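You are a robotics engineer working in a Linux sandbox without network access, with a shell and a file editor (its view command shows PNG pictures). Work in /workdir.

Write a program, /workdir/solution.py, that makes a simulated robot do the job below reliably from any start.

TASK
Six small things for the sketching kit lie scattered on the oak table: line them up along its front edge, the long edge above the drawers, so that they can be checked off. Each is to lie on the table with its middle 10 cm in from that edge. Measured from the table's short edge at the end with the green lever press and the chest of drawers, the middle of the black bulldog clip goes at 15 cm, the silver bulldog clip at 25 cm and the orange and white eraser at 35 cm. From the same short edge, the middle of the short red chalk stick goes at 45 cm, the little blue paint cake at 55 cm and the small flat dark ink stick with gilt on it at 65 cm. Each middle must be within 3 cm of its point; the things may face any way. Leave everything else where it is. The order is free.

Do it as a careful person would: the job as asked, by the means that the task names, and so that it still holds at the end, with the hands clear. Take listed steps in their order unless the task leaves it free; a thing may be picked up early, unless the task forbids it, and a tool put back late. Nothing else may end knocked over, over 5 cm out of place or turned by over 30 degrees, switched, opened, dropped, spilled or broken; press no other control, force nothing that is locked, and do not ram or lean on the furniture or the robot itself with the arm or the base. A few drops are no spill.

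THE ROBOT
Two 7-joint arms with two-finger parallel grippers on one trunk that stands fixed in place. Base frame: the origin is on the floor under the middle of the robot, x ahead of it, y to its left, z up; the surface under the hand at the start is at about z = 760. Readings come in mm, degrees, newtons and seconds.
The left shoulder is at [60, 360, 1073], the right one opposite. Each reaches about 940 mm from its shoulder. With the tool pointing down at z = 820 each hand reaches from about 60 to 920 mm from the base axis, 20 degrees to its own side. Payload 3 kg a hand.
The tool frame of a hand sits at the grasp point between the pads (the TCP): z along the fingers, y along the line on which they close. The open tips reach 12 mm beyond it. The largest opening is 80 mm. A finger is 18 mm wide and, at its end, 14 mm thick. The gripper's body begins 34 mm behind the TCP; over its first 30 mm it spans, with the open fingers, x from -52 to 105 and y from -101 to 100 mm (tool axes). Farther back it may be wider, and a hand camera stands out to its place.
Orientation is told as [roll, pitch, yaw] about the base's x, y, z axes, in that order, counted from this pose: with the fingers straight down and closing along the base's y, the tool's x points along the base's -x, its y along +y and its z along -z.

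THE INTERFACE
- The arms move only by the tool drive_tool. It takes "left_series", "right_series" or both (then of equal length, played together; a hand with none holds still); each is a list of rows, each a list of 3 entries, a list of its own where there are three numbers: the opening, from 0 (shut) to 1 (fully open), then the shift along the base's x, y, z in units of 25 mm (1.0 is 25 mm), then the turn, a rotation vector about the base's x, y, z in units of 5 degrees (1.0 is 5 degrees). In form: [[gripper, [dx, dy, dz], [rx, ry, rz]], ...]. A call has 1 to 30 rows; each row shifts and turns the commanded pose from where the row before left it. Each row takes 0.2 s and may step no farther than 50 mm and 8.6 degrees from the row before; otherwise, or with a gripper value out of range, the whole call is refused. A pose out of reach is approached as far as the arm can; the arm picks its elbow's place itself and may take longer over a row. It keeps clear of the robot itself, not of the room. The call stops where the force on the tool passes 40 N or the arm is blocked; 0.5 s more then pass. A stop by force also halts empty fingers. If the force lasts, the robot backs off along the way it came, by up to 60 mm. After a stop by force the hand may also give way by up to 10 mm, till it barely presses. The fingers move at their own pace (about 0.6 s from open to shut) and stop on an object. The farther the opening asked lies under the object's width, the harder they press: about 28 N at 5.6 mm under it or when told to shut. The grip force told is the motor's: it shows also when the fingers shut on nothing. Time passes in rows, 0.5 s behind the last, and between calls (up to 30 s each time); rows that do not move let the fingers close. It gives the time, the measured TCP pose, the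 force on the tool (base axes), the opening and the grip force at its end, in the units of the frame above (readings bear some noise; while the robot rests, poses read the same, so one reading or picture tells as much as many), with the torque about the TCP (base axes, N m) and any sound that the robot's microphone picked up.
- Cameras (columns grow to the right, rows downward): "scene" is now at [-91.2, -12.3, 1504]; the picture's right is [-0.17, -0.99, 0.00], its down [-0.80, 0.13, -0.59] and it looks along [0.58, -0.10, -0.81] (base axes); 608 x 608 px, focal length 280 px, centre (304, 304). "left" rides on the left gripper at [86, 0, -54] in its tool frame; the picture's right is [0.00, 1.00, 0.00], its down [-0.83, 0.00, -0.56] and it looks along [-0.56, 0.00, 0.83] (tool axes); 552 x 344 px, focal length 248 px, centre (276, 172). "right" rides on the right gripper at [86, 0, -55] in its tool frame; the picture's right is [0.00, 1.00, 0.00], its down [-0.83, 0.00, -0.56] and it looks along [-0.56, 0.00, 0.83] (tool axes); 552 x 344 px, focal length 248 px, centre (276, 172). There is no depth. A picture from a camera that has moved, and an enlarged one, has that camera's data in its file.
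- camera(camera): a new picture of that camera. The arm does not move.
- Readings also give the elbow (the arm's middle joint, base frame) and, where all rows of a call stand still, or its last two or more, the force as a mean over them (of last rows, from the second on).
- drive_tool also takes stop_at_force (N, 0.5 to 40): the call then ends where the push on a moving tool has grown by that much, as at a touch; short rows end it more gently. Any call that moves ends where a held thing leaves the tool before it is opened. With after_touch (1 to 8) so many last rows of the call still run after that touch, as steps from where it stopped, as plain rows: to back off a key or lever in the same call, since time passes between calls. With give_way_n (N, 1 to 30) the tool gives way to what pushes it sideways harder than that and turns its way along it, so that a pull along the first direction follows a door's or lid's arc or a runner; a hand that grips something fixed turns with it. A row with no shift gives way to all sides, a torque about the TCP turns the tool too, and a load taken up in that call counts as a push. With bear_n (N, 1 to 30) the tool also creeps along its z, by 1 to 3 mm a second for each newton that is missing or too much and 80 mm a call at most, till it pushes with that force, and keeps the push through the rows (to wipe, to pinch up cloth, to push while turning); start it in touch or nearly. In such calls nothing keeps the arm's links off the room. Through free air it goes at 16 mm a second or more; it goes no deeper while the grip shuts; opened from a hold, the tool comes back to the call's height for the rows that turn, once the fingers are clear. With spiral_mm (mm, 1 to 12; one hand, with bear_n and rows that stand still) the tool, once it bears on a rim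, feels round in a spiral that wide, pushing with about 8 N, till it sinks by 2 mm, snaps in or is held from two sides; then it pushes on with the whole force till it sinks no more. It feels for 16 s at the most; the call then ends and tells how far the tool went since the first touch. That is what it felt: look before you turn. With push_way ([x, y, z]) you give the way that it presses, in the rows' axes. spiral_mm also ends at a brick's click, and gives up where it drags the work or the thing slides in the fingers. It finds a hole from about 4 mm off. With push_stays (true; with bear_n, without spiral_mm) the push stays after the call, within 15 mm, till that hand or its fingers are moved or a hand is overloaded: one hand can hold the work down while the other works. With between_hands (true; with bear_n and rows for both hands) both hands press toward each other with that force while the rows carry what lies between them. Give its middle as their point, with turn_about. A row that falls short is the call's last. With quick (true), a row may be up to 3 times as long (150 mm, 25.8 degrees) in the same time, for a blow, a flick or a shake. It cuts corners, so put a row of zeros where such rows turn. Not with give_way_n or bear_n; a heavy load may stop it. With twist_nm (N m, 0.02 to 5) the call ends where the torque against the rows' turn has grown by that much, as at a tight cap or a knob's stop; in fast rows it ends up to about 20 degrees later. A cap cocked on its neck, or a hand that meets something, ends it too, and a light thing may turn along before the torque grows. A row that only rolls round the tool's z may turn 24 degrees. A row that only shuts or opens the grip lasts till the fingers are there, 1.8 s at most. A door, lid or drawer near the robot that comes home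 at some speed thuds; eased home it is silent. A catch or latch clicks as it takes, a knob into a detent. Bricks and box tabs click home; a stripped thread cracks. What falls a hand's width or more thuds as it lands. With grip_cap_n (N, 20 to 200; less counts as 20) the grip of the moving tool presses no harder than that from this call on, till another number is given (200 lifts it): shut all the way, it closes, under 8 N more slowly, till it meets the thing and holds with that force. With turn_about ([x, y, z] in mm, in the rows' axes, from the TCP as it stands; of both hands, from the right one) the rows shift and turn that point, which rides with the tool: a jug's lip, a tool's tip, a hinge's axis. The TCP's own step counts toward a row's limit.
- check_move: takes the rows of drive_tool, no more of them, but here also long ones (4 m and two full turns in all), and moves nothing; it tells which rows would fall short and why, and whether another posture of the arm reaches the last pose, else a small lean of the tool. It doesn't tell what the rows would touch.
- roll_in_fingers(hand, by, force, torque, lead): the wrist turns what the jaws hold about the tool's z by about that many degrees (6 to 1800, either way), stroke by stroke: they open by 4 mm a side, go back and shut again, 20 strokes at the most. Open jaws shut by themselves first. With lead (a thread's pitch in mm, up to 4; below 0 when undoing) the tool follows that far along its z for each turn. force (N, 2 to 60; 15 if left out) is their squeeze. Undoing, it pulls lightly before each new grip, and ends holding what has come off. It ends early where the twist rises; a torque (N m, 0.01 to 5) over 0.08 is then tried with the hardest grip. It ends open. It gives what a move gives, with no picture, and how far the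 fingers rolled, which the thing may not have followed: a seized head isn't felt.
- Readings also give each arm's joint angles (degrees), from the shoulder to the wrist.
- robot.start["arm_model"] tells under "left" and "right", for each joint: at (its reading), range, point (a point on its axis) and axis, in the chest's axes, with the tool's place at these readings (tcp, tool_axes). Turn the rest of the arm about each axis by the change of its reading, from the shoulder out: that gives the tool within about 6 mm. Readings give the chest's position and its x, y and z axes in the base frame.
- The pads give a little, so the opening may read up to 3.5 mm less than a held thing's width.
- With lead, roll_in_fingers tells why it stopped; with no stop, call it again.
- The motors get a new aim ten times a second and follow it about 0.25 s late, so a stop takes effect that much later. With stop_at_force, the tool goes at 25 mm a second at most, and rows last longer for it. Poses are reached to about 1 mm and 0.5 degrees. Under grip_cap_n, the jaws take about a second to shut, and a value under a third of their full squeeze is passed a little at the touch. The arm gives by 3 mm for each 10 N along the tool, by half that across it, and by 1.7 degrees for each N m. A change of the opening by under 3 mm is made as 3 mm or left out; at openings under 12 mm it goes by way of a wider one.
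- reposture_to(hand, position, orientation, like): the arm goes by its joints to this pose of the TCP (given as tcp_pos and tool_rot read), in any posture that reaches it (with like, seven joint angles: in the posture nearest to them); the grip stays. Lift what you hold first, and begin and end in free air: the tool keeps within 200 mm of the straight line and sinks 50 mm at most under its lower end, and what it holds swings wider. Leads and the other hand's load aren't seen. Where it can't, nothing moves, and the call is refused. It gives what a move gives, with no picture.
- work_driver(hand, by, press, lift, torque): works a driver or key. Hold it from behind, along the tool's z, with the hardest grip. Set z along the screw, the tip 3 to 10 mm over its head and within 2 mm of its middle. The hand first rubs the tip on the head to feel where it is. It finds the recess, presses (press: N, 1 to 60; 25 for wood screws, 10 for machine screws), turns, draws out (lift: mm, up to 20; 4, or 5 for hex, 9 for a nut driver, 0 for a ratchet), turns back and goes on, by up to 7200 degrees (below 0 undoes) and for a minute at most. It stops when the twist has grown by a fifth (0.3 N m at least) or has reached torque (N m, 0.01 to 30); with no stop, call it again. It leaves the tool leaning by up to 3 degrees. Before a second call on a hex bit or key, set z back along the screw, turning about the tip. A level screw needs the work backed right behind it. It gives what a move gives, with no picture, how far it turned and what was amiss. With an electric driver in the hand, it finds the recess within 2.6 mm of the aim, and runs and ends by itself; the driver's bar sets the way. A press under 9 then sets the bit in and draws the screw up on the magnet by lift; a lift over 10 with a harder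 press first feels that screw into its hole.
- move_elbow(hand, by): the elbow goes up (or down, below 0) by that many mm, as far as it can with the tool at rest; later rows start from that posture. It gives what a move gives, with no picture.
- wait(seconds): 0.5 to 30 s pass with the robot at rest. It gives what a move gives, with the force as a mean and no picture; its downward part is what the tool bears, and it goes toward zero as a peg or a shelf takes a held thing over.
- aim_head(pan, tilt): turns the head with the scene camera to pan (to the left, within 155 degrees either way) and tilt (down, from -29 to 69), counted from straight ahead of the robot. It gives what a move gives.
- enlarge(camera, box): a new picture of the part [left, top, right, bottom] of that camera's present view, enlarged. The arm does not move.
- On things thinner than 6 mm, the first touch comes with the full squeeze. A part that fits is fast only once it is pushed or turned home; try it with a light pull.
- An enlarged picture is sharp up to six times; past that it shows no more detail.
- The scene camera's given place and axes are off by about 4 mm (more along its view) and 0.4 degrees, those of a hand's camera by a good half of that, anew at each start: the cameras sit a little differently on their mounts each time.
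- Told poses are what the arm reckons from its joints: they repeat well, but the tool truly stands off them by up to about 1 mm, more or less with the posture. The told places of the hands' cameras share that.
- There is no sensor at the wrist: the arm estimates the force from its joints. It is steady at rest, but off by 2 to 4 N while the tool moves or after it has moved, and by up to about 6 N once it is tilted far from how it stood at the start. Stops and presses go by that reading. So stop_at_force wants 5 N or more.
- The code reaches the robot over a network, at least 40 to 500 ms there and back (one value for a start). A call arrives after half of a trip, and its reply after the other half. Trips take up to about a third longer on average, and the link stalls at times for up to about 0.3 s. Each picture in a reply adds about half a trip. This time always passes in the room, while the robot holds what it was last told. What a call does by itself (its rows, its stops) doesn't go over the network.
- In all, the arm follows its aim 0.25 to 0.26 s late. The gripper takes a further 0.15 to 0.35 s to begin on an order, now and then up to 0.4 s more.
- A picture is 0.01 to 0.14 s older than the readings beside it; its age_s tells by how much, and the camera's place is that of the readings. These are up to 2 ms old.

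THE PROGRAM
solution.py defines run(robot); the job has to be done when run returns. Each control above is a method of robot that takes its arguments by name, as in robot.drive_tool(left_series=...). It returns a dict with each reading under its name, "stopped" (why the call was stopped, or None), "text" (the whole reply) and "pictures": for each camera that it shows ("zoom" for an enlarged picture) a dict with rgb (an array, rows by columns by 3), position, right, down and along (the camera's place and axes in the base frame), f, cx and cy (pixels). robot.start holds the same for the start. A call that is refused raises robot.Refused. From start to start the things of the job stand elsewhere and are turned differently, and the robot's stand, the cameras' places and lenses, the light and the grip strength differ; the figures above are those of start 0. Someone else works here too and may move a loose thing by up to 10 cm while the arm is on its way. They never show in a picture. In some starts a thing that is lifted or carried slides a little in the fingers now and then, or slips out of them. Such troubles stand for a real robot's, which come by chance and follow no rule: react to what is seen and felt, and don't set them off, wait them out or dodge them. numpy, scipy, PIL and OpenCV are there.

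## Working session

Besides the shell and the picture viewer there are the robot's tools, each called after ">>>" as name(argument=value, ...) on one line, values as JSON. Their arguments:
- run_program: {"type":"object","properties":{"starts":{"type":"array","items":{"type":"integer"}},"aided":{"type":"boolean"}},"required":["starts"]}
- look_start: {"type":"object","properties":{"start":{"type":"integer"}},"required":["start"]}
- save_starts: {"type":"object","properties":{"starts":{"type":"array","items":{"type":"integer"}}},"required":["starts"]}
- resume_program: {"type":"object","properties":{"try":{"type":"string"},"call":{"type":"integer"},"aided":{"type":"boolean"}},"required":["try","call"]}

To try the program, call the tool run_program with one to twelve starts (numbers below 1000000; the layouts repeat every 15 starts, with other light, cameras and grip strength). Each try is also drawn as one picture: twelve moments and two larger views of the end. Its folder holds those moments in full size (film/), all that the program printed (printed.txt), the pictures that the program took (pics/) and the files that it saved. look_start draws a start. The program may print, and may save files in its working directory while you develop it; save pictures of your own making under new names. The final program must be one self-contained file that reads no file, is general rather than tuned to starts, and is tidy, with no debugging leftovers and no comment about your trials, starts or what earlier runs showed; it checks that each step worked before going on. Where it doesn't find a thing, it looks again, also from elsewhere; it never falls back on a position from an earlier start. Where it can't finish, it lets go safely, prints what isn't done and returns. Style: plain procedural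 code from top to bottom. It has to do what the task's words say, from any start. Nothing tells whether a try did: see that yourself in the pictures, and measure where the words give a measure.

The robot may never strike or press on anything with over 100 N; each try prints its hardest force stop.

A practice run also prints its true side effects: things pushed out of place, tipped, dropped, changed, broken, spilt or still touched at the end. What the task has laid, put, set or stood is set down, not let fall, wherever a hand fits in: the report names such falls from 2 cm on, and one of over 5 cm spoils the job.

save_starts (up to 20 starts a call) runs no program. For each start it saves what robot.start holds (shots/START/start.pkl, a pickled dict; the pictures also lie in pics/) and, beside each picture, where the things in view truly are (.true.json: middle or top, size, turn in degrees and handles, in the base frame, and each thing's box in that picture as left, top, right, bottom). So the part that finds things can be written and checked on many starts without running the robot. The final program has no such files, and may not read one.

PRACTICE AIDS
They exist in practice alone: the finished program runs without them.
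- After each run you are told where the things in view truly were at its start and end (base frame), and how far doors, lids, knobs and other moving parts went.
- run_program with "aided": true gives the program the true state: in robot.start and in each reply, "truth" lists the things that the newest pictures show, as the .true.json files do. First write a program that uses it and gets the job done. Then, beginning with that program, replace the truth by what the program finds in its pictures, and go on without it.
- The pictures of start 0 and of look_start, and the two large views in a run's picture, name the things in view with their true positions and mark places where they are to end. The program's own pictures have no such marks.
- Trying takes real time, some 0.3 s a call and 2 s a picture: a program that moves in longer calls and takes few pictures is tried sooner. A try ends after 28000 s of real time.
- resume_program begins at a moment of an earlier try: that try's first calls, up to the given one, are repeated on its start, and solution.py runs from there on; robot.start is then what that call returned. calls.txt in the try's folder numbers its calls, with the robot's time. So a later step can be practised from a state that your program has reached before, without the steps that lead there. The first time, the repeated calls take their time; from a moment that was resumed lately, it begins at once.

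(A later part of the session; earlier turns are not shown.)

>>> resume_program(try="022_start59", call=40)

```text
start 59: the program ran to its end; ended at 82 s after 0 calls; force stops 0; side effects: none; picture: runs/023_start59/film.png
truly, at the start (base frame, mm): bulldog clip middle [482.0, -207.0, 765.0], turned 96.0 degrees; oak table front strip top [475.0, 300.0, 760.0], turned -90.0 degrees; bulldog clip middle [534.0, -335.0, 765.0], turned -138.0 degrees; eraser middle [599.0, 30.0, 766.0], turned -90.0 degrees; red chalk middle [597.0, -157.0, 764.0], turned -90.0 degrees; cobalt blue cake middle [538.0, 85.0, 764.0], turned -51.0 degrees; gilt ink stick middle [735.0, 158.0, 764.0], turned -90.0 degrees; slate inkstone middle [750.0, 65.0, 770.0], turned -90.0 degrees; right ribbon tab middle [778.0, 216.0, 763.0], turned to -1.0 degrees (shut 0.0, open 50.0); brown pencil stub middle [696.0, 283.0, 762.0], turned -92.0 degrees; quill pen middle [684.0, 289.0, 763.0], turned -91.0 degrees; fine red brush middle [709.0, 289.0, 761.0], turned -91.0 degrees; dip pen middle [725.0, 278.0, 764.0], turned -90.0 degrees; gamboge lump middle [786.0, 270.0, 776.0], turned -90.0 degrees; slant palette middle [776.0, 283.0, 772.0], turned -90.0 degrees; wooden cover middle [775.0, 281.0, 763.0], turned -90.0 degrees
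truly, at the end (base frame, mm): bulldog clip middle [481.0, -240.0, 765.0], turned 74.0 degrees; oak table front strip top [475.0, 300.0, 760.0], turned -90.0 degrees; bulldog clip middle [534.0, -335.0, 765.0], turned -138.0 degrees; eraser middle [599.0, 30.0, 766.0], turned -90.0 degrees; red chalk middle [597.0, -157.0, 764.0], turned -90.0 degrees; cobalt blue cake middle [538.0, 85.0, 764.0], turned -51.0 degrees; gilt ink stick middle [735.0, 158.0, 764.0], turned -90.0 degrees; bulldog clip jaw middle [480.0, -243.0, 771.0], turned to -0.0 degrees (shut 0.0, open 32.0); bulldog clip jaw middle [537.0, -333.0, 771.0], turned to -0.0 degrees (shut 0.0, open 32.0); trial card middle [665.0, -85.0, 761.0], turned -94.0 degrees; supply drawer middle [582.0, -50.0, 665.0], slid to 0.0 (shut 0.0, open 320.0); small presentation card middle [755.0, -210.0, 761.0], turned -84.0 degrees; embosser lever middle [717.0, -360.0, 969.0], turned to -0.0 degrees (shut 0.0, open 50.0); seal paste lid middle [835.0, -130.0, 783.0], turned -90.0 degrees; pot of red seal paste middle [835.0, -130.0, 772.0], turned -90.0 degrees; soapstone seal middle [820.0, -60.0, 794.0], turned -82.0 degrees
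truly, parts that move: right ribbon tab turns from 0 (shut) to 50 (open) degrees: -1 at the start, -1 to -1 on the way, -1 at the end; bulldog clip jaw turns from 0 (shut) to 32 (open) degrees: -0 at the start, -0 to -0 on the way, -0 at the end; bulldog clip jaw turns from 0 (shut) to 32 (open) degrees: -0 at the start, -0 to -0 on the way, -0 at the end; embosser lever turns from 0 (shut) to 50 (open) degrees: -0 at the start, -0 to -0 on the way, -0 at the end; embossing die slides from 0 (shut) to 12 (open) mm: 0 at the start, 0 to 0 on the way, 0 at the end; supply drawer slides from 0 (shut) to 320 (open) mm: 0 at the start, 0 to 0 on the way, 0 at the end; bulldog clip jaw turns from 0 (shut) to 32 (open) degrees: -0 at the start, -0 to -0 on the way, -0 at the end; bulldog clip jaw turns from 0 (shut) to 32 (open) degrees: -0 at the start, -0 to -0 on the way, -0 at the end
stopped in row 12 (right hand): the held thing left the tool; the commanded pose is now the measured one ('left', [380.7, 430.8, 1080.8], 80.1) ('right', [469.7, -260.2, 781.9], 23.1)
```

>>> resume_program(try="022_start62", call=41)

```text
start 62: the program ran to its end; ended at 77 s after 0 calls; force stops 0; side effects: clip jaw is still touched; picture: runs/024_start62/film.png
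truly, at the start (base frame, mm): bulldog clip middle [519.0, -190.0, 765.0], turned -45.0 degrees; oak table front strip top [525.0, 350.0, 760.0], turned -90.0 degrees; bulldog clip middle [605.0, -274.0, 765.0], turned 171.0 degrees; eraser middle [636.0, 42.0, 766.0], turned -90.0 degrees; red chalk middle [477.0, 113.0, 764.0], turned -90.0 degrees; cobalt blue cake middle [551.0, 185.0, 764.0], turned 64.0 degrees; gilt ink stick middle [824.0, 254.0, 764.0], turned -90.0 degrees; bulldog clip jaw middle [608.0, -274.0, 771.0], turned to -0.0 degrees (shut 0.0, open 32.0); quill pen middle [734.0, 339.0, 763.0], turned -91.0 degrees; bulldog clip jaw middle [517.0, -188.0, 771.0], turned to -0.0 degrees (shut 0.0, open 32.0); brown pencil stub middle [746.0, 333.0, 762.0], turned -92.0 degrees; embosser lever middle [767.0, -310.0, 969.0], turned to -0.0 degrees (shut 0.0, open 50.0); fine red brush middle [759.0, 339.0, 761.0], turned -91.0 degrees; dip pen middle [775.0, 328.0, 764.0], turned -90.0 degrees; slant palette middle [826.0, 333.0, 772.0], turned -90.0 degrees; wooden cover middle [825.0, 331.0, 763.0], turned -90.0 degrees
truly, at the end (base frame, mm): bulldog clip middle [497.0, -297.0, 765.0], turned 0.0 degrees; oak table front strip top [525.0, 350.0, 760.0], turned -90.0 degrees; bulldog clip middle [605.0, -274.0, 765.0], turned 171.0 degrees; eraser middle [636.0, 42.0, 766.0], turned -90.0 degrees; red chalk middle [477.0, 113.0, 764.0], turned -90.0 degrees; cobalt blue cake middle [551.0, 185.0, 764.0], turned 64.0 degrees; gilt ink stick middle [824.0, 254.0, 764.0], turned -90.0 degrees; bulldog clip jaw middle [494.0, -297.0, 771.0], turned to -0.0 degrees (shut 0.0, open 32.0); blotted card middle [708.0, -340.0, 761.0], turned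 -87.0 degrees; embosser lever middle [767.0, -310.0, 969.0], turned to -0.0 degrees (shut 0.0, open 50.0); small presentation card middle [805.0, -160.0, 761.0], turned -84.0 degrees; embossing die middle [832.0, -310.0, 817.0], slid to 0.0 (shut 0.0, open 12.0); trial card middle [715.0, -35.0, 761.0], turned -94.0 degrees; supply drawer middle [632.0, 0.0, 665.0], slid to 0.0 (shut 0.0, open 320.0)
truly, parts that move: bulldog clip jaw turns from 0 (shut) to 32 (open) degrees: -0 at the start, -0 to -0 on the way, -0 at the end; bulldog clip jaw turns from 0 (shut) to 32 (open) degrees: -0 at the start, -0 to -0 on the way, -0 at the end; embosser lever turns from 0 (shut) to 50 (open) degrees: -0 at the start, -0 to -0 on the way, -0 at the end; embossing die slides from 0 (shut) to 12 (open) mm: 0 at the start, 0 to 0 on the way, 0 at the end; supply drawer slides from 0 (shut) to 320 (open) mm: 0 at the start, 0 to 0 on the way, 0 at the end; bulldog clip jaw turns from 0 (shut) to 32 (open) degrees: -0 at the start, -0 to -0 on the way, -0 at the end; right ribbon tab turns from 0 (shut) to 50 (open) degrees: -1 at the start, -1 to -1 on the way, -1 at the end; bulldog clip jaw turns from 0 (shut) to 32 (open) degrees: -0 at the start, -0 to -0 on the way, -0 at the end
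stopped in row 3 (right hand): the force on the tool changed by as much as was asked; the commanded pose now lies on the row's line, as far along as the tool got ('left', [380.2, 430.2, 1080.7], 80.0) ('right', [488.6, -297.3, 779.9], 31.2)
```

```bash
cd /workdir; cp dev/full_v4.py solution.py; md5sum solution.py runs/022_start54/solution.py
```

```text
aeade8bdc183d9bdfcb9cf52dacc489e  solution.py
aeade8bdc183d9bdfcb9cf52dacc489e  runs/022_start54/solution.py
```

View /workdir/dev/final_rows.png

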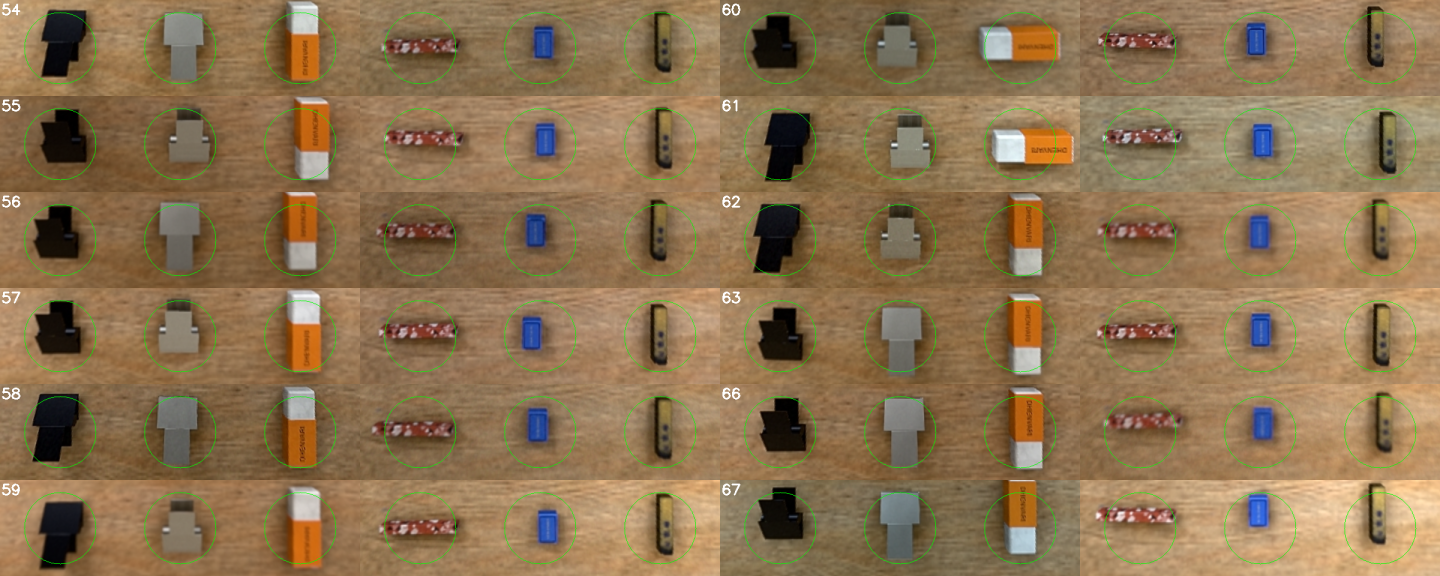

